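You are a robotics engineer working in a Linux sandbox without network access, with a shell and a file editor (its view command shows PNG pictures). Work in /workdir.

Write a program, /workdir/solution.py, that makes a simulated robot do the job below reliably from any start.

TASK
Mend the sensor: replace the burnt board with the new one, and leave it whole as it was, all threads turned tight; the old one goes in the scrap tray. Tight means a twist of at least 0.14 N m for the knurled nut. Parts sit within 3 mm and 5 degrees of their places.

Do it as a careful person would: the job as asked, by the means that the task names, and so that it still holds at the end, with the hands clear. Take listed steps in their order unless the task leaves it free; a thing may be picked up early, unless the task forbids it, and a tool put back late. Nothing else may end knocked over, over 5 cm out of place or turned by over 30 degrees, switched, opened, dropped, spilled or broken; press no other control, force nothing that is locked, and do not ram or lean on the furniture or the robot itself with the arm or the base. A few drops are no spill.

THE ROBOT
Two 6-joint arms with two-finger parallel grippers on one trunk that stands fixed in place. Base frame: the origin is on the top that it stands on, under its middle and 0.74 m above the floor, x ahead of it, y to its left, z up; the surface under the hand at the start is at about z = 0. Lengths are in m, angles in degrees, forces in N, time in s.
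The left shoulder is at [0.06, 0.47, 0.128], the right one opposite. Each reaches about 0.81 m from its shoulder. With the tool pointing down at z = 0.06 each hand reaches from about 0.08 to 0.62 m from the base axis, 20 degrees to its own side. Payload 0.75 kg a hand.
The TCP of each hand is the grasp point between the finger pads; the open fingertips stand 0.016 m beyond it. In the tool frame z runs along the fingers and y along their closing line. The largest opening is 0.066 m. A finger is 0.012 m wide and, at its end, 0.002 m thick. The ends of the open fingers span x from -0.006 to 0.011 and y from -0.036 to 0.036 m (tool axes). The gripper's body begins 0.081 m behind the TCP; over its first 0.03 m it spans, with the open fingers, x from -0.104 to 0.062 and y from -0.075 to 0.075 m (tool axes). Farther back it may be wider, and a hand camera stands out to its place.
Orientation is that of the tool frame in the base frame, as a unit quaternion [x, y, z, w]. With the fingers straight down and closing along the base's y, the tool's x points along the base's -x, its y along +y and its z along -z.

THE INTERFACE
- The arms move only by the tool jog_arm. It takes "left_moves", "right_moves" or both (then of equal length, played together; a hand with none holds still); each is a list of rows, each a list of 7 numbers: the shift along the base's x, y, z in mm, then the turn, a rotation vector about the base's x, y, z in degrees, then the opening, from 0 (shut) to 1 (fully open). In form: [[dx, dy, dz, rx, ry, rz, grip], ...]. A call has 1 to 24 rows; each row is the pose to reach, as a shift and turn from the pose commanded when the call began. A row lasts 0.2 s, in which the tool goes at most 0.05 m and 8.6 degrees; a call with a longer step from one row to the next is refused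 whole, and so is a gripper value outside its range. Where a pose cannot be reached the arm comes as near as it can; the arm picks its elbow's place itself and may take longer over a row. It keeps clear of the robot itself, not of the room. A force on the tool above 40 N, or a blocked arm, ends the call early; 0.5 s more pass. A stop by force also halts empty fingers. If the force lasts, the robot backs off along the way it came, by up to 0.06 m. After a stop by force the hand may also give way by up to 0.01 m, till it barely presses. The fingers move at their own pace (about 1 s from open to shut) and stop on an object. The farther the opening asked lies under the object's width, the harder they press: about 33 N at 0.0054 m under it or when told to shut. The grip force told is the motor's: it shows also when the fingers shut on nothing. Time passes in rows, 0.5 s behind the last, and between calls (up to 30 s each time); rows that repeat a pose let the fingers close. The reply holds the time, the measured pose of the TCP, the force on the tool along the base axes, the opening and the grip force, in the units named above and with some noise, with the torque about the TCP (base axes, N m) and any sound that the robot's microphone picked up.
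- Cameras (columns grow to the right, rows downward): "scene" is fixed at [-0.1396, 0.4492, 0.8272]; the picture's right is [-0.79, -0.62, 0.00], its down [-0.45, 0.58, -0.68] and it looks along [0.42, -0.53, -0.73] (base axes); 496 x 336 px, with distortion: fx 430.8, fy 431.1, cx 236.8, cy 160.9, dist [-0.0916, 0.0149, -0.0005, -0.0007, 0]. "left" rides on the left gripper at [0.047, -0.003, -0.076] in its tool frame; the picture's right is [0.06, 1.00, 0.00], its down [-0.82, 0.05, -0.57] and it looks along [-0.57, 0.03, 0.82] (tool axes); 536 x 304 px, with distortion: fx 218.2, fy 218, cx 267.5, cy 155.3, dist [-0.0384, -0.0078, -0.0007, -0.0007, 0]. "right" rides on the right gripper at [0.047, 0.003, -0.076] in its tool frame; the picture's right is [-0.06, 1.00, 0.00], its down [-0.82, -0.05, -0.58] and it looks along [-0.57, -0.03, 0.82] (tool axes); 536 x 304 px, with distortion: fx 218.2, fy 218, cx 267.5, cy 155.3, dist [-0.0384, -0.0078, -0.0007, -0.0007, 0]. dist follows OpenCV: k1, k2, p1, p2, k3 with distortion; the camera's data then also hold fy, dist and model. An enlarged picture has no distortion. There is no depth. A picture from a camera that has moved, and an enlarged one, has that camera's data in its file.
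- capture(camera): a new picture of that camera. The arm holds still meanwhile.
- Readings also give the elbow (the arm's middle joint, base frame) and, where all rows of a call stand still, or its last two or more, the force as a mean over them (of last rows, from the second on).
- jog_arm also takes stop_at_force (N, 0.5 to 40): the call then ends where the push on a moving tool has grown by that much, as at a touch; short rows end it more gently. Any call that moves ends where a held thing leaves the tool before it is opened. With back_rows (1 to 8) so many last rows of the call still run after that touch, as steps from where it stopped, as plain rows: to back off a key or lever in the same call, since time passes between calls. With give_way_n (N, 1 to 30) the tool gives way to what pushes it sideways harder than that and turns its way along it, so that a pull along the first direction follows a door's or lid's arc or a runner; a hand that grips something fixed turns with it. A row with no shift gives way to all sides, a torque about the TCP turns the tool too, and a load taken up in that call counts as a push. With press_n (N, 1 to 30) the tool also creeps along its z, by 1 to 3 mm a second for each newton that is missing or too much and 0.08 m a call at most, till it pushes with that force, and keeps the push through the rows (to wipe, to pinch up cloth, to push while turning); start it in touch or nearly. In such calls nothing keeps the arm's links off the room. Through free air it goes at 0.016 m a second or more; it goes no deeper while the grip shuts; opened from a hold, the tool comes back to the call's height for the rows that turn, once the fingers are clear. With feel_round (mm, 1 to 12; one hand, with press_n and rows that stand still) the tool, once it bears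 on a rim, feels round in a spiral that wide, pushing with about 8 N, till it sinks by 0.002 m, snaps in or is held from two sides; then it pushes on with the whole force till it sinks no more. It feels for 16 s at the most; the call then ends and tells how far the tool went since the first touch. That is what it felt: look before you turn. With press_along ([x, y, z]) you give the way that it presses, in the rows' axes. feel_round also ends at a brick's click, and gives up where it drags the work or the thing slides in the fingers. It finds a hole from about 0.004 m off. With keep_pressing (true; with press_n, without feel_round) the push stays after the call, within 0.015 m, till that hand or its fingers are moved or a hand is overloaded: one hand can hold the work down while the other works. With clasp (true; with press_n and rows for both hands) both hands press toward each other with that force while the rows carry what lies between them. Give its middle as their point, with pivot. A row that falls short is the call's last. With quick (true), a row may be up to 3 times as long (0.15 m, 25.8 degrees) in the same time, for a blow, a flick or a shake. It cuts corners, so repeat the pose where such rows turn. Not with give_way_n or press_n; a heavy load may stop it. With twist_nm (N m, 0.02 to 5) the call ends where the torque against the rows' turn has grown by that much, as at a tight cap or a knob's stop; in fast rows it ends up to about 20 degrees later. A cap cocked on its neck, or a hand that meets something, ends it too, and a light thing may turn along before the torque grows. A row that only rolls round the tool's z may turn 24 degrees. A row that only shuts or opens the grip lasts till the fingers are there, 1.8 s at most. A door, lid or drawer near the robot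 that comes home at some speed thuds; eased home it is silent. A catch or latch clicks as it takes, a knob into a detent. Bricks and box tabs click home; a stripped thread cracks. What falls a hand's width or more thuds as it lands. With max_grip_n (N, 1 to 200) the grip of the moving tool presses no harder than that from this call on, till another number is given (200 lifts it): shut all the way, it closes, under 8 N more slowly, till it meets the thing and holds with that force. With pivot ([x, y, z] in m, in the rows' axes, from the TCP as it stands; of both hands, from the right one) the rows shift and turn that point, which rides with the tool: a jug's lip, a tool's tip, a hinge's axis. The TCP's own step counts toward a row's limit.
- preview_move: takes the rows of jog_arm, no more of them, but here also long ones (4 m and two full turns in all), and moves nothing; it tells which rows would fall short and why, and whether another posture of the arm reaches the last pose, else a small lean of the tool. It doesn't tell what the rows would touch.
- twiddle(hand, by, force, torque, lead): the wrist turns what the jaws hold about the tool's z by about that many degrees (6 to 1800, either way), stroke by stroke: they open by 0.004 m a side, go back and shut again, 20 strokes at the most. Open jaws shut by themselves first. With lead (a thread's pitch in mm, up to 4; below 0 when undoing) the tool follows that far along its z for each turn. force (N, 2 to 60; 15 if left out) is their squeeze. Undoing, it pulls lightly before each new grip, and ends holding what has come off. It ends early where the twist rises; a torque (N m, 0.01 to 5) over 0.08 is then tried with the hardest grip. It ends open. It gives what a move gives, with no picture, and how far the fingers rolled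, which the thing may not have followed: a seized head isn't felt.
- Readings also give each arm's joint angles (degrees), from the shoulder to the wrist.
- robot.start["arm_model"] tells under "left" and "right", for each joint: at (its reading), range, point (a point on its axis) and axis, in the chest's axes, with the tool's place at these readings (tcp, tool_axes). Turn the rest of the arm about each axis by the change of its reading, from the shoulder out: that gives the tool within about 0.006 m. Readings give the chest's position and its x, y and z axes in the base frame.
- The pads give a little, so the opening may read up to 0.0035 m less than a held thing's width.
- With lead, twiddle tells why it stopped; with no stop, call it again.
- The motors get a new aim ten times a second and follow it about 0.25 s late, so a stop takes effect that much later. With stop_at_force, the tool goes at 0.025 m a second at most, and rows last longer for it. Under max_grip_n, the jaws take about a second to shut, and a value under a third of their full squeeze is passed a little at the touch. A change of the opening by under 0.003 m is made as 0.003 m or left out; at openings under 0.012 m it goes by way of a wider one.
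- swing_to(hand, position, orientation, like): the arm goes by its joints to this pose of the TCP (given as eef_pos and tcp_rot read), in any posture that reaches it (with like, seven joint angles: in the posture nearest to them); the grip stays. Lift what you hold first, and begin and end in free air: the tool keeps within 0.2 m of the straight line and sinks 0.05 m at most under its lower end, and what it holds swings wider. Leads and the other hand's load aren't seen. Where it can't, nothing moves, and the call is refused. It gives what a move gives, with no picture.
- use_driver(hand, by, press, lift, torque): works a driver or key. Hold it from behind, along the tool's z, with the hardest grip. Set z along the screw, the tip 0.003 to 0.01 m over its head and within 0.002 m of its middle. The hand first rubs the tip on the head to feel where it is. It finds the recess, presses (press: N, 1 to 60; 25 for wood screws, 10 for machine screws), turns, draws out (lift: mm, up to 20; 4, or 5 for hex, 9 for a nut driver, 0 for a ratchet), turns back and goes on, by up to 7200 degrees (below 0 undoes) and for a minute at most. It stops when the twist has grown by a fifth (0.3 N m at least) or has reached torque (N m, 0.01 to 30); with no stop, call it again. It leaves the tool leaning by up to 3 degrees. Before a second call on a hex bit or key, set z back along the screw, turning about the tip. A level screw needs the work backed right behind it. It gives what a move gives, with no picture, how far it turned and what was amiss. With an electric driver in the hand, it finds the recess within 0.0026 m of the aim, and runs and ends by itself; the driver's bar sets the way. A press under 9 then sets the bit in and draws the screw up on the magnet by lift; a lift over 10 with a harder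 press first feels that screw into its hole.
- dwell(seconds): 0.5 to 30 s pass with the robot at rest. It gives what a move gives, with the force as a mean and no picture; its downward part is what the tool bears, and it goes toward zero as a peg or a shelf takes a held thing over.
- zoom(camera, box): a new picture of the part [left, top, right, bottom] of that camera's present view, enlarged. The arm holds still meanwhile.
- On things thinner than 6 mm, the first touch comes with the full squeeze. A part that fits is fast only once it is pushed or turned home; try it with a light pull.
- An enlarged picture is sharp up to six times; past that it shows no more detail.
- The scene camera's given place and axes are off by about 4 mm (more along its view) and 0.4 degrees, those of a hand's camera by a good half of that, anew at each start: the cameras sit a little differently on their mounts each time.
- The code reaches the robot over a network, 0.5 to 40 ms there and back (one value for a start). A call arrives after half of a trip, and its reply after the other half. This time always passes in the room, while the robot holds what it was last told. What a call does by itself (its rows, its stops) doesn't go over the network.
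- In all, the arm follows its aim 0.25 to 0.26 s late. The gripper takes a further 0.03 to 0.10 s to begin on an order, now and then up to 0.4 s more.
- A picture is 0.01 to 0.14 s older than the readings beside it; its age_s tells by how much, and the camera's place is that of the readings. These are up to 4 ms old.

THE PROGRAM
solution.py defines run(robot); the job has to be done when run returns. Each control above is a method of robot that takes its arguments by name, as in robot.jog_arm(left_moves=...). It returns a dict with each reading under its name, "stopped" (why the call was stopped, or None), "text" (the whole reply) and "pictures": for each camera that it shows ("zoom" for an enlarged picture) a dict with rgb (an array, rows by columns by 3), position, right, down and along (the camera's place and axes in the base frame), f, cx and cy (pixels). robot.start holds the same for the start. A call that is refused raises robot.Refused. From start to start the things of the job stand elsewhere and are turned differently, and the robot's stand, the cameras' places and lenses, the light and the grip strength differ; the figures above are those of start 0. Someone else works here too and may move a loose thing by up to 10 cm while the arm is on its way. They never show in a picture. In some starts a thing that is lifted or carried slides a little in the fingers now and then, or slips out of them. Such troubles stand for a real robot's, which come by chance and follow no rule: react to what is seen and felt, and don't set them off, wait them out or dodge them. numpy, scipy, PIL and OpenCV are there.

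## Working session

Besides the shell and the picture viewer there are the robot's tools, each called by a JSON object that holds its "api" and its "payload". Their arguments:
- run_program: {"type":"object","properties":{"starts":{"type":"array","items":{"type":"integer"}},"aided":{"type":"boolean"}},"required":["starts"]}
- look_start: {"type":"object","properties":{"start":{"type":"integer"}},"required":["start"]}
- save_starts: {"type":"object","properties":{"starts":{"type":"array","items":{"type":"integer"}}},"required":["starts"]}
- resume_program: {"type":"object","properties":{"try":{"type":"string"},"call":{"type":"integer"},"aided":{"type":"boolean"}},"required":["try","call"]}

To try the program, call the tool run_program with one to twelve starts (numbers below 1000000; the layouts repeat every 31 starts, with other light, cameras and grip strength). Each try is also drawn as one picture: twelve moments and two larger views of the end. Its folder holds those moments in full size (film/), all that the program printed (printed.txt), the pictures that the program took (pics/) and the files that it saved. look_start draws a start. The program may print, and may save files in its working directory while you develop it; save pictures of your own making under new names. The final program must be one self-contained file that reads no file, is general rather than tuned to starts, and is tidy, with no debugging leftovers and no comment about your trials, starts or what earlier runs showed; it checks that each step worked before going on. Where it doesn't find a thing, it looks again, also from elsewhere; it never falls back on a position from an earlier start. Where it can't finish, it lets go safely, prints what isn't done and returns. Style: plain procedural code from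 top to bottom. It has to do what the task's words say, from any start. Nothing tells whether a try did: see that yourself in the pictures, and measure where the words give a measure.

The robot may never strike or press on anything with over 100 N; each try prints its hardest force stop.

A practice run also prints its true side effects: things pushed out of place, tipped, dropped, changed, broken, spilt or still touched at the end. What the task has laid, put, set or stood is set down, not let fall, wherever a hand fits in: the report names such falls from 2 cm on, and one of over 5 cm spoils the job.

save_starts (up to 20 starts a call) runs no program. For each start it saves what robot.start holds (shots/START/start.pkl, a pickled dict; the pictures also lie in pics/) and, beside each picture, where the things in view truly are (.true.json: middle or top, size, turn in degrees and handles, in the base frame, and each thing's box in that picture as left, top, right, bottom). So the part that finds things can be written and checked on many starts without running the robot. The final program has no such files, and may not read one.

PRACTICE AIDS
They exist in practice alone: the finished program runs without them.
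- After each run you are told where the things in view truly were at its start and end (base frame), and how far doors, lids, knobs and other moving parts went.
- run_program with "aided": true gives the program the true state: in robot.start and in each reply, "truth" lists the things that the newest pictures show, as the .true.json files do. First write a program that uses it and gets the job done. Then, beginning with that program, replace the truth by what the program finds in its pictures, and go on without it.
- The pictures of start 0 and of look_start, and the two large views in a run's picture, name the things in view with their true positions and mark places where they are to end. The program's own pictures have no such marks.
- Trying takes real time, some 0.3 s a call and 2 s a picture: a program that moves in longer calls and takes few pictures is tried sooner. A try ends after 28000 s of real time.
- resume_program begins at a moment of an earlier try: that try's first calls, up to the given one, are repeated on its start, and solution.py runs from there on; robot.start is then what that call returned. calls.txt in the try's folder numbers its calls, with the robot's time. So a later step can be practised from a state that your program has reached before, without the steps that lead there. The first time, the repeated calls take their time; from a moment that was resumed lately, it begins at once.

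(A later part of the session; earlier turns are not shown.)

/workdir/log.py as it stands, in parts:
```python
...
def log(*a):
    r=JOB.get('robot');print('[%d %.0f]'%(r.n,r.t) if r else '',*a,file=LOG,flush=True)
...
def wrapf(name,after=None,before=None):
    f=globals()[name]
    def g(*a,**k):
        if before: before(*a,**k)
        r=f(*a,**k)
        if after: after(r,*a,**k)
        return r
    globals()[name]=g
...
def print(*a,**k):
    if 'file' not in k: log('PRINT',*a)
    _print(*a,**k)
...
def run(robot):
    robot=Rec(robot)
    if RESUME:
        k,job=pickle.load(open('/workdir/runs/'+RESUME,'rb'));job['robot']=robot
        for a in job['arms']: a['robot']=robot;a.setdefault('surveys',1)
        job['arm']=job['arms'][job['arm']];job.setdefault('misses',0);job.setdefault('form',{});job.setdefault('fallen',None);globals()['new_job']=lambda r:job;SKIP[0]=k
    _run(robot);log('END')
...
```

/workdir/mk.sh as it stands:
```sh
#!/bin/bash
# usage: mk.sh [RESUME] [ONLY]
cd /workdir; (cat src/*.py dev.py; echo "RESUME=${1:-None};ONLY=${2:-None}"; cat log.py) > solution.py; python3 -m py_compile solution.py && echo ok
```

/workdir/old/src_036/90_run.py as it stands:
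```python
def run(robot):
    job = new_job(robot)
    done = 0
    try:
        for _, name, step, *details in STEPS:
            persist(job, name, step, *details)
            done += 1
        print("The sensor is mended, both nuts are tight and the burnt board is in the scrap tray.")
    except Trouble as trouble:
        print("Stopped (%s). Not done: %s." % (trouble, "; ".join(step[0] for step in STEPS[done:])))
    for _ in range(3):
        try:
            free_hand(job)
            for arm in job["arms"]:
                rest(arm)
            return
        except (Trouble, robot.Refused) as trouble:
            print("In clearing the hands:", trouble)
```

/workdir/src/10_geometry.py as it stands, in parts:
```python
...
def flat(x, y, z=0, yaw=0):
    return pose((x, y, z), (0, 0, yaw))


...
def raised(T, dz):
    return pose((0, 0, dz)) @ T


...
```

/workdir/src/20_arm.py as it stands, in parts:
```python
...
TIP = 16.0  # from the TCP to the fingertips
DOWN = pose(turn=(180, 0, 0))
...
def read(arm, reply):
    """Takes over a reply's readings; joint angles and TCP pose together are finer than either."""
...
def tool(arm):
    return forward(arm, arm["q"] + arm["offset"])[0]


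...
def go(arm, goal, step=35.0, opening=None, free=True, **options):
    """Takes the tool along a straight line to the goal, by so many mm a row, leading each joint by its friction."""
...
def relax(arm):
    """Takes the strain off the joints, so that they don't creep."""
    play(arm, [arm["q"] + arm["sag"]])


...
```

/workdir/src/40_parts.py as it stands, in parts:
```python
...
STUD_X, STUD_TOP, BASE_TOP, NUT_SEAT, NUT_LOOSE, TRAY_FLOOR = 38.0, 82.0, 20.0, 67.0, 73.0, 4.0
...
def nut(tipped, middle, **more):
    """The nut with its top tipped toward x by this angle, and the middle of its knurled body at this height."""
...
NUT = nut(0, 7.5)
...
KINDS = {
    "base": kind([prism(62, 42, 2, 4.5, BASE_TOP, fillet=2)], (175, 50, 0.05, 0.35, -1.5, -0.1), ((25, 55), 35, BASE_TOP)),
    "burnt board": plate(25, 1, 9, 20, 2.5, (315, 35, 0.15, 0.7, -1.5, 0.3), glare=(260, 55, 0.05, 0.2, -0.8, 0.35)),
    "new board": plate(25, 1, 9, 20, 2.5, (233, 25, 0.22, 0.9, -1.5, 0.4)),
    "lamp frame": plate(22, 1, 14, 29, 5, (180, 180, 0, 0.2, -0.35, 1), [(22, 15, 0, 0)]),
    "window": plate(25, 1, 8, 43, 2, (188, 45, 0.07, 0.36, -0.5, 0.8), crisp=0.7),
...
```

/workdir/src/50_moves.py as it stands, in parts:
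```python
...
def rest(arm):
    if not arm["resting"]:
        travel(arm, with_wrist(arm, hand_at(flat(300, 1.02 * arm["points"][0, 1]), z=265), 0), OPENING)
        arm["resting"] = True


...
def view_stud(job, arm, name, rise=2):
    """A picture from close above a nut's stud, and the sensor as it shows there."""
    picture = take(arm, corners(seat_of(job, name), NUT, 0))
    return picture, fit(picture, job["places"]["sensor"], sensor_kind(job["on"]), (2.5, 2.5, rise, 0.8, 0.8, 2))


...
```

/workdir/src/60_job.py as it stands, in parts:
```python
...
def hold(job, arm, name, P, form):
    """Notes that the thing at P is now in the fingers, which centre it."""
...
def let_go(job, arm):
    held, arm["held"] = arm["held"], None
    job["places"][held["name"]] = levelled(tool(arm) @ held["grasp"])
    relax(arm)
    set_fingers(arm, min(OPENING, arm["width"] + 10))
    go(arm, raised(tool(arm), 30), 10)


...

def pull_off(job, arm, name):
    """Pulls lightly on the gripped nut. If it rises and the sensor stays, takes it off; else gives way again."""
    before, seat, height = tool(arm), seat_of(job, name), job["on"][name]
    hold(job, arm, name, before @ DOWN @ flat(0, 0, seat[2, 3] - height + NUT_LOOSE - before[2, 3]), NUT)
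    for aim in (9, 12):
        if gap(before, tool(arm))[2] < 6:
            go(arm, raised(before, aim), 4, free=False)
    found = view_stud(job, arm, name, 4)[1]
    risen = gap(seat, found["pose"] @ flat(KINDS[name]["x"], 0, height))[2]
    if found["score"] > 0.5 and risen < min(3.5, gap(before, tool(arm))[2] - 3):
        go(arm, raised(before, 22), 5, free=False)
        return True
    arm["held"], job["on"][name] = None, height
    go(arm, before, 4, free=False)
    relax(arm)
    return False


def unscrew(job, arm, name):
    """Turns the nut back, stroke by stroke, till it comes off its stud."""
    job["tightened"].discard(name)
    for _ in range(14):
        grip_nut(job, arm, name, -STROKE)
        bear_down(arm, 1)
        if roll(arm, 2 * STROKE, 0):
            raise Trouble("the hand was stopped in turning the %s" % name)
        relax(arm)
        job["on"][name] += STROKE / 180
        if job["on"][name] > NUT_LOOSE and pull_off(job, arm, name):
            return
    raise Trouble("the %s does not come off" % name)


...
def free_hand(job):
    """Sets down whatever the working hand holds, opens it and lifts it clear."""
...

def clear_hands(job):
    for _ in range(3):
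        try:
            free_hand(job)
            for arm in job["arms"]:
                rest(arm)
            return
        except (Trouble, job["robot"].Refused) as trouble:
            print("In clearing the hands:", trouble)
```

```bash
cd /workdir && cp -r src old/src_042 && python3 - <<'E'
import re
p='src/60_job.py';s=open(p).read()
a=s.index('def pull_off(');b=s.index('def unscrew(')
s=s[:a]+'''def stud_depth(job, arm, name):
    """How far beyond the tool the nut's stud shows; the errors of the arm's readings have no part in that."""
    found = view_stud(job, arm, name, 4)[1]
    return (arm["mount"] @ found["seen"] @ flat(KINDS[name]["x"], 0, NUT_SEAT))[2, 3] if found["score"] > 0.5 else np.nan


def pull_off(job, arm, name):
    """Pulls lightly on the gripped nut. If it rises and the sensor stays, takes it off; else gives way again."""
    before, height = tool(arm), job["on"][name]
    hold(job, arm, name, before @ DOWN @ flat(0, 0, job["places"]["sensor"][2, 3] + NUT_LOOSE - before[2, 3]), NUT)
    depth = stud_depth(job, arm, name)
    go(arm, raised(before, 10), 4, free=False)
    light = arm["force"][2] > -9
    if stud_depth(job, arm, name) - depth > (3 if light else 6):
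        go(arm, raised(before, 22), 5, free=False)
        return True
    arm["held"], job["on"][name] = None, height
    go(arm, before, 4, free=False)
    relax(arm)
    return False


'''+s[b:]
open(p,'w').write(s)
E
cat log.py; ls runs/042_start937/*.pkl
```

```text
LOG=open('log.txt','w');JOB={}
def log(*a):
    r=JOB.get('robot');print('[%d %.0f]'%(r.n,r.t) if r else '',*a,file=LOG,flush=True)
def f1(v): return '('+' '.join('%.1f'%x for x in v)+')'
TN={'sensor':'sensor base','new board':'board','window':'acrylic window','bezel':'sensor bezel','near nut':'knurled nut','far nut':'knurled nut'}
def tru(name):
    return [(round(1000*t['centre'][0]),round(1000*t['centre'][1]),round(1000*t['foot_top_z'][0]),t['yaw'],t['tilt']) for t in (JOB['robot'].truth or []) if t['name']==TN.get(name,name)]
def wrapf(name,after=None,before=None):
    f=globals()[name]
    def g(*a,**k):
        if before: before(*a,**k)
        r=f(*a,**k)
        if after: after(r,*a,**k)
        return r
    globals()[name]=g
def st(arm): return 'F%s Tz%.2f w%.1f %s'%(f1(arm['force']),arm['reply'][arm['side']+'_torque'][2],arm['width'],(arm['reply']['stopped'] or '')[:90])
QUIET=[0,0];PROBE=False
def rec_after(r,picture,guess,thing,spread):
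    if not QUIET[0] and not QUIET[1]: log('   rec %.2f n%d'%(r['score'],r['points']),f1(gap(np.eye(4),inv(guess)@r['pose'])),'tilt %.1f'%tilt_of(r['pose']))
wrapf('fit',rec_after)
wrapf('watch_nut',lambda r,job,arm,name:log(' watch',name,r is not None,'%.1f'%job['on'].get(name,0),f1([*job['places']['sensor'][:3,3],yaw_of(job['places']['sensor'])]),tru('sensor'),[t[2] for t in tru(name)]))
wrapf('glance',lambda r,job,arm,name:log(' glanced',name))
wrapf('pull_off',lambda r,job,arm,name:log(' pulled',r))
def q_on(*a,**k): QUIET[0]=1
def q_off(r,*a,**k):
    QUIET[0]=0
    if r: log('   cand',[('%.2f'%s,f1(P[:2,3])) for s,P in r])
wrapf('candidates',q_off,q_on)
wrapf('locate',lambda r,job,arm,name,**k:log(' located',arm['side'],name,f1([*r[:3,3],yaw_of(r)]),tru(name),{n:round(z,1) for n,z in job['on'].items() if 'nut' in n} if name=='sensor' else '',len(job['on'])))
def go_after(r,arm,goal,step=35,opening=None,free=True,**k):
    e=gap(goal,tool(arm))
    if not free or r or norm(e[:3])>6: log('  go z%.0f'%(goal[2,3]-TIP),f1(e),st(arm))
wrapf('go',go_after)
wrapf('settle',lambda r,arm,goal,*a,**k:log('  settle',r,f1(gap(goal,tool(arm)))) if (len(a)<4 or a[3]>0) else None)
wrapf('roll',lambda r,arm,angle,opening,*a,**k:log('  roll %d'%angle,'wr%.0f sl%.1f'%(wrist(arm),slack(arm)[5]),f1(tool(arm)[:3,3]),st(arm)) if opening==0 or r else None)
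wrapf('shut_on',lambda r,arm,name:log('  shut',name,f1(tool(arm)[:3,3]),st(arm)))
wrapf('measure_grasp',lambda r,arm:log('  grasp',r,f1(gap(np.eye(4),DOWN@arm['held']['grasp'])),tru(arm['held']['name']),tru('sensor')))
wrapf('free_spot',lambda r,job,arms,name,**k:log(' spot',name,f1([*r[:2,3],yaw_of(r)])))
wrapf('learn_arm',lambda r,job,arm,name:log(' learned',arm['side'],name,f1(arm['offset']),f1(job['places'][name][:3,3]),tru(name)))
wrapf('find_mount',lambda r,arm:log(' mount',r))
_persist=persist;SKIP=[0]
def persist(job,step,name,*d):
    JOB.update(job);k=JOB.get('k',0);JOB['k']=k+1
    if k<SKIP[0] or ONLY and k not in ONLY: return
    log('STEP',k,step.__name__,name,*d)
    arms=[{a:v for a,v in arm.items() if a!='robot'} for arm in job['arms']]
    pickle.dump((k,dict(job,robot=None,arms=arms,arm=[a is job['arm'] for a in job['arms']].index(True))),open('job%d_%d.pkl'%(k,job['robot'].n),'wb'))
    _persist(job,step,name,*d)
_print=print
def print(*a,**k):
    if 'file' not in k: log('PRINT',*a)
    _print(*a,**k)
_run=run
def run(robot):
    robot=Rec(robot)
    if RESUME:
        k,job=pickle.load(open('/workdir/runs/'+RESUME,'rb'));job['robot']=robot
        for a in job['arms']: a['robot']=robot;a.setdefault('surveys',1)
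        job['arm']=job['arms'][job['arm']];job.setdefault('misses',0);job.setdefault('form',{});job.setdefault('fallen',None);globals()['new_job']=lambda r:job;SKIP[0]=k
    _run(robot);log('END')
wrapf('swing_down',lambda r,arm,d:log('  swing %.1f'%d,f1(tool(arm)[:3,3]),st(arm)),lambda arm,d:log('  from',f1(tool(arm)[:3,3])))
wrapf('confirm_askew',lambda r,job,arm,name,P:log(' askew',name,r and f1([*r[0][:3,3],*turn_of(inv(levelled(r[0]))@r[0])[:2]]),tru(name)))

wrapf('draw_clear',lambda r,job,arm,name,P:log(' drew',name,f1(P[:3,3]),f1(job['places'][name][:3,3])))
wrapf('come_down',None,lambda arm,goal,opening:log('  down',f1(goal[:3,3]),'open %.0f'%opening))
wrapf('seated',lambda r,job,arm,name:log(' seated',name,r,'%.1f'%job['on'].get(name,0)))
_mend=mend
def mend(job):
    try: _mend(job)
    except Exception:
        import traceback;log(traceback.format_exc());raise

def bf_on(picture,guesses,forms,spread): QUIET[1]=len(forms)>2
def bf_off(r,picture,guesses,forms,spread):
    if QUIET[1]: QUIET[1]=0;log('   nutfit',r['form']['tipped'],end='') if 0 else log('   rec %.2f n%d'%(r['score'],r['points']),f1(r['pose'][:3,3]-guesses[0][:3,3]),'yaw %.0f'%yaw_of(r['pose']),'tipped',r['form']['tipped'])
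wrapf('best_fit',bf_off,bf_on)
wrapf('turn_over',lambda r,job,arm,name,P:log(' turned over',name))
runs/042_start937/job0_0.pkl
runs/042_start937/job1_52.pkl
runs/042_start937/job2_158.pkl
runs/042_start937/rec.pkl
```

```bash
cd /workdir && python3 - <<'E'
p='src/90_run.py';s=open(p).read() if 'def clear_hands' in open(p).read() else None
import glob
for p in glob.glob('src/*.py'):
    s=open(p).read()
    if 'def clear_hands' in s:
        a=s.index('def clear_hands(');b=s.index('def run(') if 'def run(' in s else len(s)
        s=s[:a]+'''def clear_hands(job):
    """Leaves both hands empty and out of the way. What can't be put on bare table is lowered where it is."""
    arm = job["arm"]
    for attempt in range(3):
        try:
            if attempt and arm["held"]:
                go(arm, raised(tool(arm), TIP + 2 - tool(arm)[2, 3]), 4, free=False, stop_at_force=15)
                let_go(job, arm)
            free_hand(job)
            for each in job["arms"]:
                rest(each)
            return
        except (Trouble, job["robot"].Refused) as trouble:
            print("In clearing the hands:", trouble)


'''+s[b:]
        open(p,'w').write(s);print(p)
E
cat >> log.py <<'E'
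wrapf('stud_depth',lambda r,job,arm,name:log('  depth %.1f'%r))
E
tail -22 src/90_run.py; ./mk.sh "'042_start937/job2_158.pkl'" "[2]"
```

```text
src/60_job.py
def run(robot):
    job = new_job(robot)
    try:
        mend(job)
        print("The sensor is mended, both nuts are tight and the burnt board is in the scrap tray.")
    except Exception as trouble:
        print("Stopped: %s. Not done: %s." % (trouble, "; ".join(not_done(job)) or "the last check of the nuts"))
    clear_hands(job)
ok
```

{"api": "resume_program", "payload": {"try": "042_start937", "call": 158, "aided": true}}

```text
start 937: the program ran to its end; ended at 370 s after 126 calls; force stops 0; side effects: none; picture: runs/043_start937/film.png
truly, at the start (base frame, m): sensor base middle [0.329, 0.032, 0.041], turned -89.0 degrees; board middle [0.318, 0.279, 0.008], turned -88.0 degrees; lamp frame middle [0.329, 0.032, 0.036], turned -89.0 degrees; acrylic window middle [0.329, 0.032, 0.047], turned -89.0 degrees; gel carrier middle [0.329, 0.032, 0.06], turned -89.0 degrees; sensor bezel middle [0.329, 0.032, 0.063], turned -89.0 degrees; knurled nut middle [0.329, 0.07, 0.073], turned -89.0 degrees; knurled nut middle [0.33, -0.006, 0.073], turned -89.0 degrees; burnt board middle [0.329, 0.032, 0.028], turned -89.0 degrees; scrap top [0.286, -0.228, 0.004], turned -104.0 degrees; scrap tray middle [0.286, -0.228, 0.013], turned -104.0 degrees; touch sensor leaflet middle [0.557, 0.004, 0.133], turned -76.0 degrees
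truly, at the end (base frame, m): sensor base middle [0.33, 0.031, 0.041], turned -89.0 degrees; board middle [0.318, 0.279, 0.008], turned -88.0 degrees; lamp frame middle [0.33, 0.031, 0.036], turned -89.0 degrees; acrylic window middle [0.33, 0.031, 0.047], turned -89.0 degrees; gel carrier middle [0.33, 0.031, 0.061], turned -89.0 degrees; sensor bezel middle [0.33, 0.031, 0.063], turned -89.0 degrees; knurled nut middle [0.329, 0.151, 0.007], turned -116.0 degrees; knurled nut middle [0.228, 0.103, 0.007], turned -120.0 degrees; burnt board middle [0.33, 0.031, 0.028], turned -89.0 degrees; scrap top [0.286, -0.228, 0.004], turned -104.0 degrees; backdrop cloth middle [0.324, 0.458, 0.02], its own corners [[0.223, 0.533, 0.005], [0.269, 0.437, 0.001], [0.374, 0.367, 0.001], [0.364, 0.578, 0.001]], 28% lying open; scrap tray middle [0.286, -0.228, 0.013], turned -104.0 degrees
The sensor is mended, both nuts are tight and the burnt board is in the scrap tray.
```

```bash
cd /workdir && grep -E "depth|pulled|watch|go z" runs/043_start937/log.txt | cut -c1-160
```

```text
[10 225]  watch far nut True 67.6 (329.2 33.4 -1.3 90.5) [(329, 32, 0, -89.0, 0)] [0, 67]
[11 226]   go z95 (2.1 -0.0 -7.5 0.8 -0.1 0.2) F(8.7 -14.7 1.4) Tz0.04 w31.9 
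[13 228]   go z73 (-1.6 0.5 -2.7 0.3 0.2 -0.1) F(8.0 -14.3 0.2) Tz-0.03 w31.9 
[17 230]  watch far nut True 67.6 (329.6 32.8 0.8 90.6) [(329, 32, 0, -89.0, 0)] [0, 67]
[32 248]  watch far nut True 68.9 (329.4 33.3 -0.6 90.7) [(329, 32, 0, -89.0, 0)] [0, 68]
[42 263]  watch far nut True 70.0 (329.4 33.1 -0.4 90.7) [(329, 32, 0, -89.0, 0)] [0, 69]
[59 283]  watch far nut True 71.0 (329.4 33.1 -0.5 90.7) [(329, 32, 0, -89.0, 0)] [0, 70]
[76 304]  watch far nut True 71.9 (329.3 33.1 -0.7 90.7) [(329, 32, 0, -89.0, 0)] [0, 70]
[89 320]  watch far nut True 72.9 (329.1 33.1 -1.2 90.6) [(329, 32, 0, -89.0, 0)] [0, 71]
[95 328]   depth 27.3
[96 329]   go z87 (0.1 2.3 -5.4 0.5 0.3 -0.0) F(-6.9 12.9 -14.4) Tz-0.02 w17.4 
[97 329]   depth 28.0
[98 331]   go z77 (0.4 -1.2 0.2 0.0 -0.1 -0.2) F(0.1 0.0 5.7) Tz-0.06 w17.4 
[99 331]  pulled False
[104 338]  watch far nut True 73.8 (329.3 32.0 -0.9 90.7) [(330, 31, 0, -89.0, 0)] [0, 72]
[110 346]   depth 25.4
[111 348]   go z85 (0.4 -0.1 -2.0 -0.0 -0.0 0.0) F(-0.8 2.3 -4.6) Tz0.02 w18.6 
[112 348]   depth 34.0
[113 349]   go z97 (1.6 -2.1 2.4 -0.6 -0.3 0.0) F(-0.9 1.6 -4.0) Tz0.00 w18.6 
[113 349]  pulled True
[119 361]   go z1 (-1.1 1.8 1.2 0.4 0.0 0.3) F(1.3 -1.5 9.8) Tz-0.01 w18.3 
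[126 370]   go z265 (5.4 1.8 4.3 0.1 -0.4 0.2) F(-4.1 -0.4 -4.9) Tz-0.01 w66.0 
```

```bash
cd /workdir && ./mk.sh None None
```

```text
ok
```

{"api": "run_program", "payload": {"starts": [1241,1244,1253,1255,1257,1258,1266,1268,1270,1247,1251,1254], "aided": true}}

```text
start 1241: the program ran to its end; ended at 1079 s after 943 calls; force stops 0; side effects: none; picture: runs/044_start1241/film.png
truly, at the start (base frame, m): sensor base middle [0.231, 0.063, 0.041], turned -71.0 degrees; board middle [0.298, 0.328, 0.008], turned -87.0 degrees; lamp frame middle [0.231, 0.063, 0.036], turned -71.0 degrees; acrylic window middle [0.231, 0.063, 0.047], turned -71.0 degrees; gel carrier middle [0.231, 0.063, 0.06], turned -71.0 degrees; sensor bezel middle [0.231, 0.063, 0.063], turned -71.0 degrees; knurled nut middle [0.218, 0.099, 0.073], turned -71.0 degrees; knurled nut middle [0.243, 0.027, 0.073], turned -71.0 degrees; burnt board middle [0.231, 0.063, 0.028], turned -71.0 degrees; scrap top [0.286, -0.177, 0.004], turned -111.0 degrees; scrap tray middle [0.286, -0.177, 0.013], turned -111.0 degrees; touch sensor leaflet middle [0.563, -0.038, 0.133], turned -81.0 degrees; backdrop cloth middle [0.324, 0.508, 0.02], its own corners [[0.223, 0.583, 0.005], [0.269, 0.487, 0.001], [0.374, 0.417, 0.001], [0.364, 0.628, 0.001]], 28% lying open
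truly, at the end (base frame, m): sensor base middle [0.23, 0.063, 0.041], turned -71.0 degrees; board middle [0.23, 0.062, 0.027], turned -71.0 degrees; lamp frame middle [0.23, 0.062, 0.036], turned -71.0 degrees; acrylic window middle [0.23, 0.063, 0.047], turned -71.0 degrees; gel carrier middle [0.23, 0.062, 0.06], turned -71.0 degrees; sensor bezel middle [0.231, 0.063, 0.063], turned -71.0 degrees; knurled nut middle [0.218, 0.099, 0.073], turned -145.0 degrees; knurled nut middle [0.243, 0.027, 0.073], turned -136.0 degrees; burnt board middle [0.287, -0.176, 0.012], turned -111.0 degrees; scrap top [0.287, -0.177, 0.004], turned -111.0 degrees; backdrop cloth middle [0.324, 0.508, 0.02], its own corners [[0.223, 0.583, 0.005], [0.269, 0.487, 0.001], [0.374, 0.417, 0.001], [0.364, 0.628, 0.001]], 28% lying open; scrap tray middle [0.287, -0.177, 0.013], turned -111.0 degrees
Trying again: the fingers did not get the burnt board
The sensor is mended, both nuts are tight and the burnt board is in the scrap tray.

start 1244: the program ran to its end; ended at 1239 s after 1086 calls; force stops 0; side effects: none; picture: runs/044_start1244/film.png
truly, at the start (base frame, m): sensor base middle [0.154, 0.017, 0.041], turned -131.0 degrees; board middle [0.32, 0.257, 0.008], turned -103.0 degrees; lamp frame middle [0.154, 0.017, 0.036], turned -131.0 degrees; acrylic window middle [0.154, 0.017, 0.047], turned -131.0 degrees; gel carrier middle [0.154, 0.017, 0.06], turned -131.0 degrees; sensor bezel middle [0.154, 0.017, 0.063], turned -131.0 degrees; knurled nut middle [0.179, 0.046, 0.073], turned -131.0 degrees; knurled nut middle [0.129, -0.012, 0.073], turned -131.0 degrees; burnt board middle [0.154, 0.017, 0.028], turned -131.0 degrees; scrap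 top [0.333, -0.24, 0.004], turned -101.0 degrees; touch sensor leaflet middle [0.541, 0.124, 0.133], turned -104.0 degrees; scrap tray middle [0.333, -0.24, 0.013], turned -101.0 degrees; backdrop cloth middle [0.324, 0.508, 0.02], its own corners [[0.223, 0.583, 0.005], [0.269, 0.487, 0.001], [0.374, 0.417, 0.001], [0.364, 0.628, 0.001]], 28% lying open
truly, at the end (base frame, m): sensor base middle [0.151, 0.018, 0.041], turned -137.0 degrees; board middle [0.151, 0.017, 0.027], turned -137.0 degrees; lamp frame middle [0.151, 0.017, 0.036], turned -137.0 degrees; acrylic window middle [0.151, 0.019, 0.047], turned -137.0 degrees; gel carrier middle [0.151, 0.019, 0.06], turned -137.0 degrees; sensor bezel middle [0.151, 0.019, 0.063], turned -137.0 degrees; knurled nut middle [0.178, 0.044, 0.073], turned 116.0 degrees; knurled nut middle [0.123, -0.008, 0.073], turned 71.0 degrees; burnt board middle [0.333, -0.24, 0.012], turned -100.0 degrees; scrap top [0.333, -0.24, 0.004], turned -101.0 degrees; backdrop cloth middle [0.324, 0.508, 0.02], its own corners [[0.223, 0.583, 0.005], [0.269, 0.487, 0.001], [0.374, 0.417, 0.001], [0.364, 0.628, 0.001]], 28% lying open; scrap tray middle [0.333, -0.24, 0.013], turned -101.0 degrees
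Trying again: the fingers did not get the far nut
Trying again: the far nut is not where it was
The sensor is mended, both nuts are tight and the burnt board is in the scrap tray.

start 1253: the program ran to its end; ended at 1065 s after 920 calls; force stops 0; side effects: none; picture: runs/044_start1253/film.png
truly, at the start (base frame, m): sensor base middle [0.288, -0.07, 0.041], turned -45.0 degrees; board middle [0.248, 0.208, 0.008], turned -85.0 degrees; lamp frame middle [0.288, -0.07, 0.036], turned -45.0 degrees; acrylic window middle [0.288, -0.07, 0.047], turned -45.0 degrees; gel carrier middle [0.288, -0.07, 0.06], turned -45.0 degrees; sensor bezel middle [0.288, -0.07, 0.063], turned -45.0 degrees; knurled nut middle [0.261, -0.043, 0.073], turned -45.0 degrees; knurled nut middle [0.315, -0.097, 0.073], turned -45.0 degrees; burnt board middle [0.288, -0.07, 0.028], turned -45.0 degrees; scrap top [0.279, -0.331, 0.004], turned -78.0 degrees; touch sensor leaflet middle [0.505, -0.05, 0.133], turned -82.0 degrees; scrap tray middle [0.279, -0.331, 0.013], turned -78.0 degrees; backdrop cloth middle [0.274, 0.408, 0.02], its own corners [[0.173, 0.483, 0.005], [0.219, 0.387, 0.001], [0.324, 0.317, 0.001], [0.314, 0.528, 0.001]], 28% lying open
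truly, at the end (base frame, m): sensor base middle [0.288, -0.07, 0.041], turned -45.0 degrees; board middle [0.288, -0.071, 0.027], turned -45.0 degrees; lamp frame middle [0.288, -0.07, 0.036], turned -45.0 degrees; acrylic window middle [0.288, -0.07, 0.047], turned -45.0 degrees; gel carrier middle [0.288, -0.07, 0.06], turned -45.0 degrees; sensor bezel middle [0.288, -0.07, 0.063], turned -45.0 degrees; knurled nut middle [0.261, -0.044, 0.073], turned -37.0 degrees; knurled nut middle [0.315, -0.097, 0.073], turned -29.0 degrees; burnt board middle [0.28, -0.329, 0.012], turned -77.0 degrees; scrap top [0.279, -0.331, 0.004], turned -78.0 degrees; backdrop cloth middle [0.274, 0.408, 0.02], its own corners [[0.173, 0.483, 0.005], [0.219, 0.387, 0.001], [0.324, 0.317, 0.001], [0.314, 0.528, 0.001]], 28% lying open; scrap tray middle [0.279, -0.331, 0.013], turned -78.0 degrees
The sensor is mended, both nuts are tight and the burnt board is in the scrap tray.

start 1255: the program ran to its end; ended at 1278 s after 1186 calls; force stops 0; side effects: none; picture: runs/044_start1255/film.png
truly, at the start (base frame, m): sensor base middle [0.296, 0.03, 0.041], turned -59.0 degrees; board middle [0.312, 0.327, 0.008], turned -97.0 degrees; lamp frame middle [0.296, 0.03, 0.036], turned -59.0 degrees; acrylic window middle [0.296, 0.03, 0.047], turned -59.0 degrees; gel carrier middle [0.296, 0.03, 0.06], turned -59.0 degrees; sensor bezel middle [0.296, 0.03, 0.063], turned -59.0 degrees; knurled nut middle [0.276, 0.062, 0.073], turned -59.0 degrees; knurled nut middle [0.315, -0.003, 0.073], turned -59.0 degrees; burnt board middle [0.296, 0.03, 0.028], turned -59.0 degrees; scrap top [0.303, -0.148, 0.004], turned -82.0 degrees; scrap tray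 middle [0.303, -0.148, 0.013], turned -82.0 degrees; touch sensor leaflet middle [0.539, 0.007, 0.133], turned -105.0 degrees; backdrop cloth middle [0.324, 0.508, 0.02], its own corners [[0.223, 0.583, 0.005], [0.269, 0.487, 0.001], [0.374, 0.417, 0.001], [0.364, 0.628, 0.001]], 28% lying open
truly, at the end (base frame, m): sensor base middle [0.296, 0.031, 0.041], turned -59.0 degrees; board middle [0.296, 0.03, 0.027], turned -59.0 degrees; lamp frame middle [0.296, 0.031, 0.036], turned -59.0 degrees; acrylic window middle [0.295, 0.031, 0.047], turned -59.0 degrees; gel carrier middle [0.295, 0.03, 0.06], turned -59.0 degrees; sensor bezel middle [0.296, 0.03, 0.063], turned -59.0 degrees; knurled nut middle [0.276, 0.063, 0.073], turned -120.0 degrees; knurled nut middle [0.316, -0.002, 0.073], turned -154.0 degrees; burnt board middle [0.303, -0.147, 0.012], turned -83.0 degrees; scrap top [0.303, -0.148, 0.004], turned -82.0 degrees; backdrop cloth middle [0.324, 0.508, 0.02], its own corners [[0.223, 0.583, 0.005], [0.269, 0.487, 0.001], [0.374, 0.417, 0.001], [0.364, 0.628, 0.001]], 28% lying open; scrap tray middle [0.303, -0.148, 0.013], turned -82.0 degrees
The sensor is mended, both nuts are tight and the burnt board is in the scrap tray.

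start 1257: the program ran to its end; ended at 1088 s after 858 calls; force stops 0; side effects: none; picture: runs/044_start1257/film.png
truly, at the start (base frame, m): sensor base middle [0.133, 0.17, 0.041], turned -154.0 degrees; board middle [0.333, 0.27, 0.008], turned -102.0 degrees; lamp frame middle [0.133, 0.17, 0.036], turned -154.0 degrees; acrylic window middle [0.133, 0.17, 0.047], turned -154.0 degrees; gel carrier middle [0.133, 0.17, 0.06], turned -154.0 degrees; sensor bezel middle [0.133, 0.17, 0.063], turned -154.0 degrees; knurled nut middle [0.168, 0.186, 0.073], turned -154.0 degrees; knurled nut middle [0.099, 0.153, 0.073], turned -154.0 degrees; burnt board middle [0.133, 0.17, 0.028], turned -154.0 degrees; scrap top [0.325, -0.137, 0.004], turned -95.0 degrees; backdrop cloth middle [0.324, 0.508, 0.02], its own corners [[0.223, 0.583, 0.005], [0.269, 0.487, 0.001], [0.374, 0.417, 0.001], [0.364, 0.628, 0.001]], 28% lying open; scrap tray middle [0.325, -0.137, 0.013], turned -95.0 degrees; touch sensor leaflet middle [0.548, 0.166, 0.133], turned -89.0 degrees
truly, at the end (base frame, m): sensor base middle [0.133, 0.17, 0.041], turned -154.0 degrees; board middle [0.134, 0.17, 0.027], turned -154.0 degrees; lamp frame middle [0.134, 0.17, 0.036], turned -154.0 degrees; acrylic window middle [0.133, 0.169, 0.047], turned -154.0 degrees; gel carrier middle [0.133, 0.169, 0.06], turned -154.0 degrees; sensor bezel middle [0.133, 0.169, 0.063], turned -154.0 degrees; knurled nut middle [0.167, 0.187, 0.073], turned 49.0 degrees; knurled nut middle [0.099, 0.153, 0.073], turned 65.0 degrees; burnt board middle [0.325, -0.137, 0.012], turned -95.0 degrees; scrap top [0.325, -0.137, 0.004], turned -95.0 degrees; backdrop cloth middle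 [0.324, 0.508, 0.02], its own corners [[0.223, 0.583, 0.005], [0.269, 0.487, 0.001], [0.374, 0.417, 0.001], [0.364, 0.628, 0.001]], 28% lying open; touch sensor leaflet middle [0.548, 0.166, 0.133], turned -89.0 degrees; scrap tray middle [0.325, -0.137, 0.013], turned -95.0 degrees
The sensor is mended, both nuts are tight and the burnt board is in the scrap tray.

start 1258: the program ran to its end; ended at 1260 s after 1125 calls; force stops 0; side effects: none; picture: runs/044_start1258/film.png
truly, at the start (base frame, m): sensor base middle [0.175, -0.043, 0.041], turned -134.0 degrees; board middle [0.332, 0.199, 0.008], turned -97.0 degrees; lamp frame middle [0.175, -0.043, 0.036], turned -134.0 degrees; acrylic window middle [0.175, -0.043, 0.047], turned -134.0 degrees; gel carrier middle [0.175, -0.043, 0.06], turned -134.0 degrees; sensor bezel middle [0.175, -0.043, 0.063], turned -134.0 degrees; knurled nut middle [0.201, -0.016, 0.073], turned -134.0 degrees; knurled nut middle [0.149, -0.071, 0.073], turned -134.0 degrees; burnt board middle [0.175, -0.043, 0.028], turned -134.0 degrees; scrap top [0.274, -0.241, 0.004], turned -80.0 degrees; scrap tray middle [0.274, -0.241, 0.013], turned -80.0 degrees; touch sensor leaflet middle [0.563, -0.003, 0.133], turned -105.0 degrees
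truly, at the end (base frame, m): sensor base middle [0.175, -0.045, 0.041], turned -133.0 degrees; board middle [0.174, -0.045, 0.027], turned -133.0 degrees; lamp frame middle [0.174, -0.044, 0.036], turned -133.0 degrees; acrylic window middle [0.174, -0.044, 0.047], turned -133.0 degrees; gel carrier middle [0.175, -0.045, 0.06], turned -133.0 degrees; sensor bezel middle [0.175, -0.046, 0.063], turned -133.0 degrees; knurled nut middle [0.2, -0.017, 0.073], turned 128.0 degrees; knurled nut middle [0.149, -0.073, 0.073], turned 121.0 degrees; burnt board middle [0.278, -0.24, 0.012], turned -83.0 degrees; scrap top [0.28, -0.242, 0.004], turned -83.0 degrees; backdrop cloth middle [0.324, 0.458, 0.02], its own corners [[0.223, 0.533, 0.005], [0.269, 0.437, 0.001], [0.374, 0.367, 0.001], [0.364, 0.578, 0.001]], 28% lying open; scrap tray middle [0.28, -0.242, 0.013], turned -83.0 degrees
Trying again: the near nut does not go onto the studs
The sensor is mended, both nuts are tight and the burnt board is in the scrap tray.

start 1266: the program ran to its end; ended at 1070 s after 916 calls; force stops 0; side effects: none; picture: runs/044_start1266/film.png
truly, at the start (base frame, m): sensor base middle [0.12, -0.156, 0.041], turned -143.0 degrees; board middle [0.294, 0.195, 0.008], turned -91.0 degrees; lamp frame middle [0.12, -0.156, 0.036], turned -143.0 degrees; acrylic window middle [0.12, -0.156, 0.047], turned -143.0 degrees; gel carrier middle [0.12, -0.156, 0.06], turned -143.0 degrees; sensor bezel middle [0.12, -0.156, 0.063], turned -143.0 degrees; knurled nut middle [0.15, -0.133, 0.073], turned -143.0 degrees; knurled nut middle [0.089, -0.178, 0.073], turned -143.0 degrees; burnt board middle [0.12, -0.156, 0.028], turned -143.0 degrees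; scrap top [0.298, -0.223, 0.004], turned -79.0 degrees; backdrop cloth middle [0.324, 0.408, 0.02], its own corners [[0.223, 0.483, 0.005], [0.269, 0.387, 0.001], [0.374, 0.317, 0.001], [0.364, 0.528, 0.001]], 28% lying open; scrap tray middle [0.298, -0.223, 0.013], turned -79.0 degrees
truly, at the end (base frame, m): sensor base middle [0.121, -0.159, 0.041], turned -145.0 degrees; board middle [0.121, -0.159, 0.027], turned -144.0 degrees; lamp frame middle [0.121, -0.158, 0.036], turned -145.0 degrees; acrylic window middle [0.121, -0.158, 0.047], turned -145.0 degrees; gel carrier middle [0.121, -0.158, 0.06], turned -145.0 degrees; sensor bezel middle [0.121, -0.158, 0.063], turned -146.0 degrees; knurled nut middle [0.152, -0.137, 0.073], turned 105.0 degrees; knurled nut middle [0.09, -0.181, 0.073], turned 103.0 degrees; burnt board middle [0.296, -0.221, 0.012], turned -79.0 degrees; scrap top [0.298, -0.223, 0.004], turned -79.0 degrees; backdrop cloth middle [0.324, 0.408, 0.02], its own corners [[0.223, 0.483, 0.005], [0.269, 0.387, 0.001], [0.374, 0.317, 0.001], [0.364, 0.528, 0.001]], 28% lying open; scrap tray middle [0.298, -0.223, 0.013], turned -79.0 degrees
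Trying again: the new board slipped from the fingers
The sensor is mended, both nuts are tight and the burnt board is in the scrap tray.

start 1268: the program ran to its end; ended at 1135 s after 969 calls; force stops 0; side effects: none; picture: runs/044_start1268/film.png
truly, at the start (base frame, m): sensor base middle [0.205, 0.095, 0.041], turned -107.0 degrees; board middle [0.336, 0.293, 0.008], turned -100.0 degrees; lamp frame middle [0.205, 0.095, 0.036], turned -107.0 degrees; acrylic window middle [0.205, 0.095, 0.047], turned -107.0 degrees; gel carrier middle [0.205, 0.095, 0.06], turned -107.0 degrees; sensor bezel middle [0.205, 0.095, 0.063], turned -107.0 degrees; knurled nut middle [0.216, 0.131, 0.073], turned -107.0 degrees; knurled nut middle [0.194, 0.059, 0.073], turned -107.0 degrees; burnt board middle [0.205, 0.095, 0.028], turned -107.0 degrees; scrap top [0.317, -0.2, 0.004], turned -75.0 degrees; scrap tray middle [0.317, -0.2, 0.013], turned -75.0 degrees; touch sensor leaflet middle [0.561, 0.012, 0.133], turned -105.0 degrees; backdrop cloth middle [0.324, 0.508, 0.02], its own corners [[0.223, 0.583, 0.005], [0.269, 0.487, 0.001], [0.374, 0.417, 0.001], [0.364, 0.628, 0.001]], 28% lying open
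truly, at the end (base frame, m): sensor base middle [0.199, 0.098, 0.041], turned -110.0 degrees; board middle [0.2, 0.098, 0.027], turned -110.0 degrees; lamp frame middle [0.2, 0.098, 0.036], turned -110.0 degrees; acrylic window middle [0.2, 0.098, 0.047], turned -110.0 degrees; gel carrier middle [0.199, 0.098, 0.06], turned -110.0 degrees; sensor bezel middle [0.199, 0.098, 0.063], turned -110.0 degrees; knurled nut middle [0.212, 0.134, 0.073], turned 121.0 degrees; knurled nut middle [0.187, 0.062, 0.073], turned 163.0 degrees; burnt board middle [0.315, -0.2, 0.012], turned -75.0 degrees; scrap top [0.314, -0.2, 0.004], turned -75.0 degrees; backdrop cloth middle [0.324, 0.508, 0.02], its own corners [[0.223, 0.583, 0.005], [0.269, 0.487, 0.001], [0.374, 0.417, 0.001], [0.364, 0.628, 0.001]], 28% lying open; scrap tray middle [0.314, -0.2, 0.013], turned -75.0 degrees
The sensor is mended, both nuts are tight and the burnt board is in the scrap tray.

start 1270: the program ran to its end; ended at 1182 s after 1027 calls; force stops 0; side effects: none; picture: runs/044_start1270/film.png
truly, at the start (base frame, m): sensor base middle [0.238, 0.003, 0.041], turned -83.0 degrees; board middle [0.291, 0.3, 0.008], turned -87.0 degrees; lamp frame middle [0.238, 0.003, 0.036], turned -83.0 degrees; acrylic window middle [0.238, 0.003, 0.047], turned -83.0 degrees; gel carrier middle [0.238, 0.003, 0.06], turned -83.0 degrees; sensor bezel middle [0.238, 0.003, 0.063], turned -83.0 degrees; knurled nut middle [0.233, 0.04, 0.073], turned -83.0 degrees; knurled nut middle [0.243, -0.035, 0.073], turned -83.0 degrees; burnt board middle [0.238, 0.003, 0.028], turned -83.0 degrees; scrap top [0.333, -0.228, 0.004], turned -83.0 degrees; scrap tray middle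 [0.333, -0.228, 0.013], turned -83.0 degrees; touch sensor leaflet middle [0.542, 0.011, 0.133], turned -100.0 degrees
truly, at the end (base frame, m): sensor base middle [0.236, 0.002, 0.041], turned -82.0 degrees; board middle [0.235, 0.002, 0.027], turned -82.0 degrees; lamp frame middle [0.236, 0.003, 0.036], turned -81.0 degrees; acrylic window middle [0.236, 0.002, 0.047], turned -82.0 degrees; gel carrier middle [0.235, 0.002, 0.06], turned -82.0 degrees; sensor bezel middle [0.235, 0.002, 0.063], turned -82.0 degrees; knurled nut middle [0.23, 0.04, 0.073], turned -119.0 degrees; knurled nut middle [0.241, -0.035, 0.073], turned -55.0 degrees; burnt board middle [0.333, -0.228, 0.012], turned -82.0 degrees; scrap top [0.333, -0.228, 0.004], turned -83.0 degrees; backdrop cloth middle [0.324, 0.508, 0.02], its own corners [[0.223, 0.583, 0.005], [0.269, 0.487, 0.001], [0.374, 0.417, 0.001], [0.364, 0.628, 0.001]], 28% lying open; scrap tray middle [0.333, -0.228, 0.013], turned -83.0 degrees
Trying again: there is no room on the table for the lamp frame
The sensor is mended, both nuts are tight and the burnt board is in the scrap tray.

start 1247: the program ran to its end; ended at 1164 s after 1033 calls; force stops 0; side effects: none; picture: runs/044_start1247/film.png
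truly, at the start (base frame, m): sensor base middle [0.329, 0.032, 0.041], turned -89.0 degrees; board middle [0.318, 0.279, 0.008], turned -88.0 degrees; lamp frame middle [0.329, 0.032, 0.036], turned -89.0 degrees; acrylic window middle [0.329, 0.032, 0.047], turned -89.0 degrees; gel carrier middle [0.329, 0.032, 0.06], turned -89.0 degrees; sensor bezel middle [0.329, 0.032, 0.063], turned -89.0 degrees; knurled nut middle [0.329, 0.07, 0.073], turned -89.0 degrees; knurled nut middle [0.33, -0.006, 0.073], turned -89.0 degrees; burnt board middle [0.329, 0.032, 0.028], turned -89.0 degrees; scrap top [0.286, -0.228, 0.004], turned -104.0 degrees; scrap tray middle [0.286, -0.228, 0.013], turned -104.0 degrees; touch sensor leaflet middle [0.557, 0.004, 0.133], turned -76.0 degrees; backdrop cloth middle [0.324, 0.458, 0.02], its own corners [[0.223, 0.533, 0.005], [0.269, 0.437, 0.001], [0.374, 0.367, 0.001], [0.364, 0.578, 0.001]], 28% lying open
truly, at the end (base frame, m): sensor base middle [0.325, 0.032, 0.041], turned -93.0 degrees; board middle [0.325, 0.033, 0.027], turned -93.0 degrees; lamp frame middle [0.325, 0.032, 0.036], turned -93.0 degrees; acrylic window middle [0.325, 0.032, 0.047], turned -93.0 degrees; gel carrier middle [0.325, 0.032, 0.06], turned -93.0 degrees; sensor bezel middle [0.326, 0.032, 0.063], turned -93.0 degrees; knurled nut middle [0.327, 0.07, 0.073], turned -178.0 degrees; knurled nut middle [0.323, -0.006, 0.073], turned 172.0 degrees; burnt board middle [0.287, -0.226, 0.012], turned -104.0 degrees; scrap top [0.286, -0.228, 0.004], turned -104.0 degrees; backdrop cloth middle [0.324, 0.458, 0.02], its own corners [[0.223, 0.533, 0.005], [0.269, 0.437, 0.001], [0.374, 0.367, 0.001], [0.364, 0.578, 0.001]], 28% lying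 open; scrap tray middle [0.286, -0.228, 0.013], turned -104.0 degrees
Trying again: the fingers met something on their way down
The sensor is mended, both nuts are tight and the burnt board is in the scrap tray.

start 1251: the program ran to its end; ended at 1125 s after 943 calls; force stops 0; side effects: none; picture: runs/044_start1251/film.png
truly, at the start (base frame, m): sensor base middle [0.154, -0.037, 0.041], turned -113.0 degrees; board middle [0.305, 0.313, 0.008], turned -89.0 degrees; lamp frame middle [0.154, -0.037, 0.036], turned -113.0 degrees; acrylic window middle [0.154, -0.037, 0.047], turned -113.0 degrees; gel carrier middle [0.154, -0.037, 0.06], turned -113.0 degrees; sensor bezel middle [0.154, -0.037, 0.063], turned -113.0 degrees; knurled nut middle [0.168, -0.002, 0.073], turned -113.0 degrees; knurled nut middle [0.139, -0.073, 0.073], turned -113.0 degrees; burnt board middle [0.154, -0.037, 0.028], turned -113.0 degrees; scrap top [0.288, -0.193, 0.004], turned -90.0 degrees; touch sensor leaflet middle [0.55, 0.076, 0.133], turned -107.0 degrees; scrap tray middle [0.288, -0.193, 0.013], turned -90.0 degrees
truly, at the end (base frame, m): sensor base middle [0.154, -0.039, 0.041], turned -112.0 degrees; board middle [0.154, -0.039, 0.027], turned -112.0 degrees; lamp frame middle [0.155, -0.039, 0.036], turned -112.0 degrees; acrylic window middle [0.153, -0.038, 0.047], turned -112.0 degrees; gel carrier middle [0.153, -0.038, 0.06], turned -112.0 degrees; sensor bezel middle [0.154, -0.038, 0.063], turned -113.0 degrees; knurled nut middle [0.168, -0.004, 0.073], turned 178.0 degrees; knurled nut middle [0.139, -0.074, 0.073], turned 160.0 degrees; burnt board middle [0.29, -0.192, 0.012], turned -91.0 degrees; scrap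 top [0.288, -0.193, 0.004], turned -90.0 degrees; backdrop cloth middle [0.324, 0.508, 0.02], its own corners [[0.223, 0.583, 0.005], [0.269, 0.487, 0.001], [0.374, 0.417, 0.001], [0.364, 0.628, 0.001]], 28% lying open; scrap tray middle [0.288, -0.193, 0.013], turned -90.0 degrees
Trying again: the lamp frame slipped from the fingers
The sensor is mended, both nuts are tight and the burnt board is in the scrap tray.

start 1254: the program ran to its end; ended at 1066 s after 931 calls; force stops 0; side effects: none; picture: runs/044_start1254/film.png
truly, at the start (base frame, m): sensor base middle [0.135, -0.045, 0.041], turned -103.0 degrees; board middle [0.292, 0.282, 0.008], turned -94.0 degrees; lamp frame middle [0.135, -0.045, 0.036], turned -103.0 degrees; acrylic window middle [0.135, -0.045, 0.047], turned -103.0 degrees; gel carrier middle [0.135, -0.045, 0.06], turned -103.0 degrees; sensor bezel middle [0.135, -0.045, 0.063], turned -103.0 degrees; knurled nut middle [0.144, -0.008, 0.073], turned -103.0 degrees; knurled nut middle [0.127, -0.082, 0.073], turned -103.0 degrees; burnt board middle [0.135, -0.045, 0.028], turned -103.0 degrees; scrap top [0.296, -0.206, 0.004], turned -107.0 degrees; touch sensor leaflet middle [0.518, 0.016, 0.133], turned -96.0 degrees; scrap tray middle [0.296, -0.206, 0.013], turned -107.0 degrees
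truly, at the end (base frame, m): sensor base middle [0.135, -0.054, 0.041], turned -102.0 degrees; board middle [0.135, -0.053, 0.027], turned -102.0 degrees; lamp frame middle [0.136, -0.053, 0.036], turned -102.0 degrees; acrylic window middle [0.136, -0.053, 0.047], turned -102.0 degrees; gel carrier middle [0.136, -0.053, 0.06], turned -102.0 degrees; sensor bezel middle [0.136, -0.053, 0.063], turned -102.0 degrees; knurled nut middle [0.143, -0.016, 0.073], turned -173.0 degrees; knurled nut middle [0.127, -0.091, 0.073], turned -168.0 degrees; burnt board middle [0.296, -0.205, 0.012], turned -106.0 degrees; scrap top [0.296, -0.206, 0.004], turned -107.0 degrees; backdrop cloth middle [0.324, 0.508, 0.02], its own corners [[0.223, 0.583, 0.005], [0.269, 0.487, 0.001], [0.374, 0.417, 0.001], [0.364, 0.628, 0.001]], 28% lying open; scrap tray middle [0.296, -0.206, 0.013], turned -107.0 degrees
The sensor is mended, both nuts are tight and the burnt board is in the scrap tray.
```

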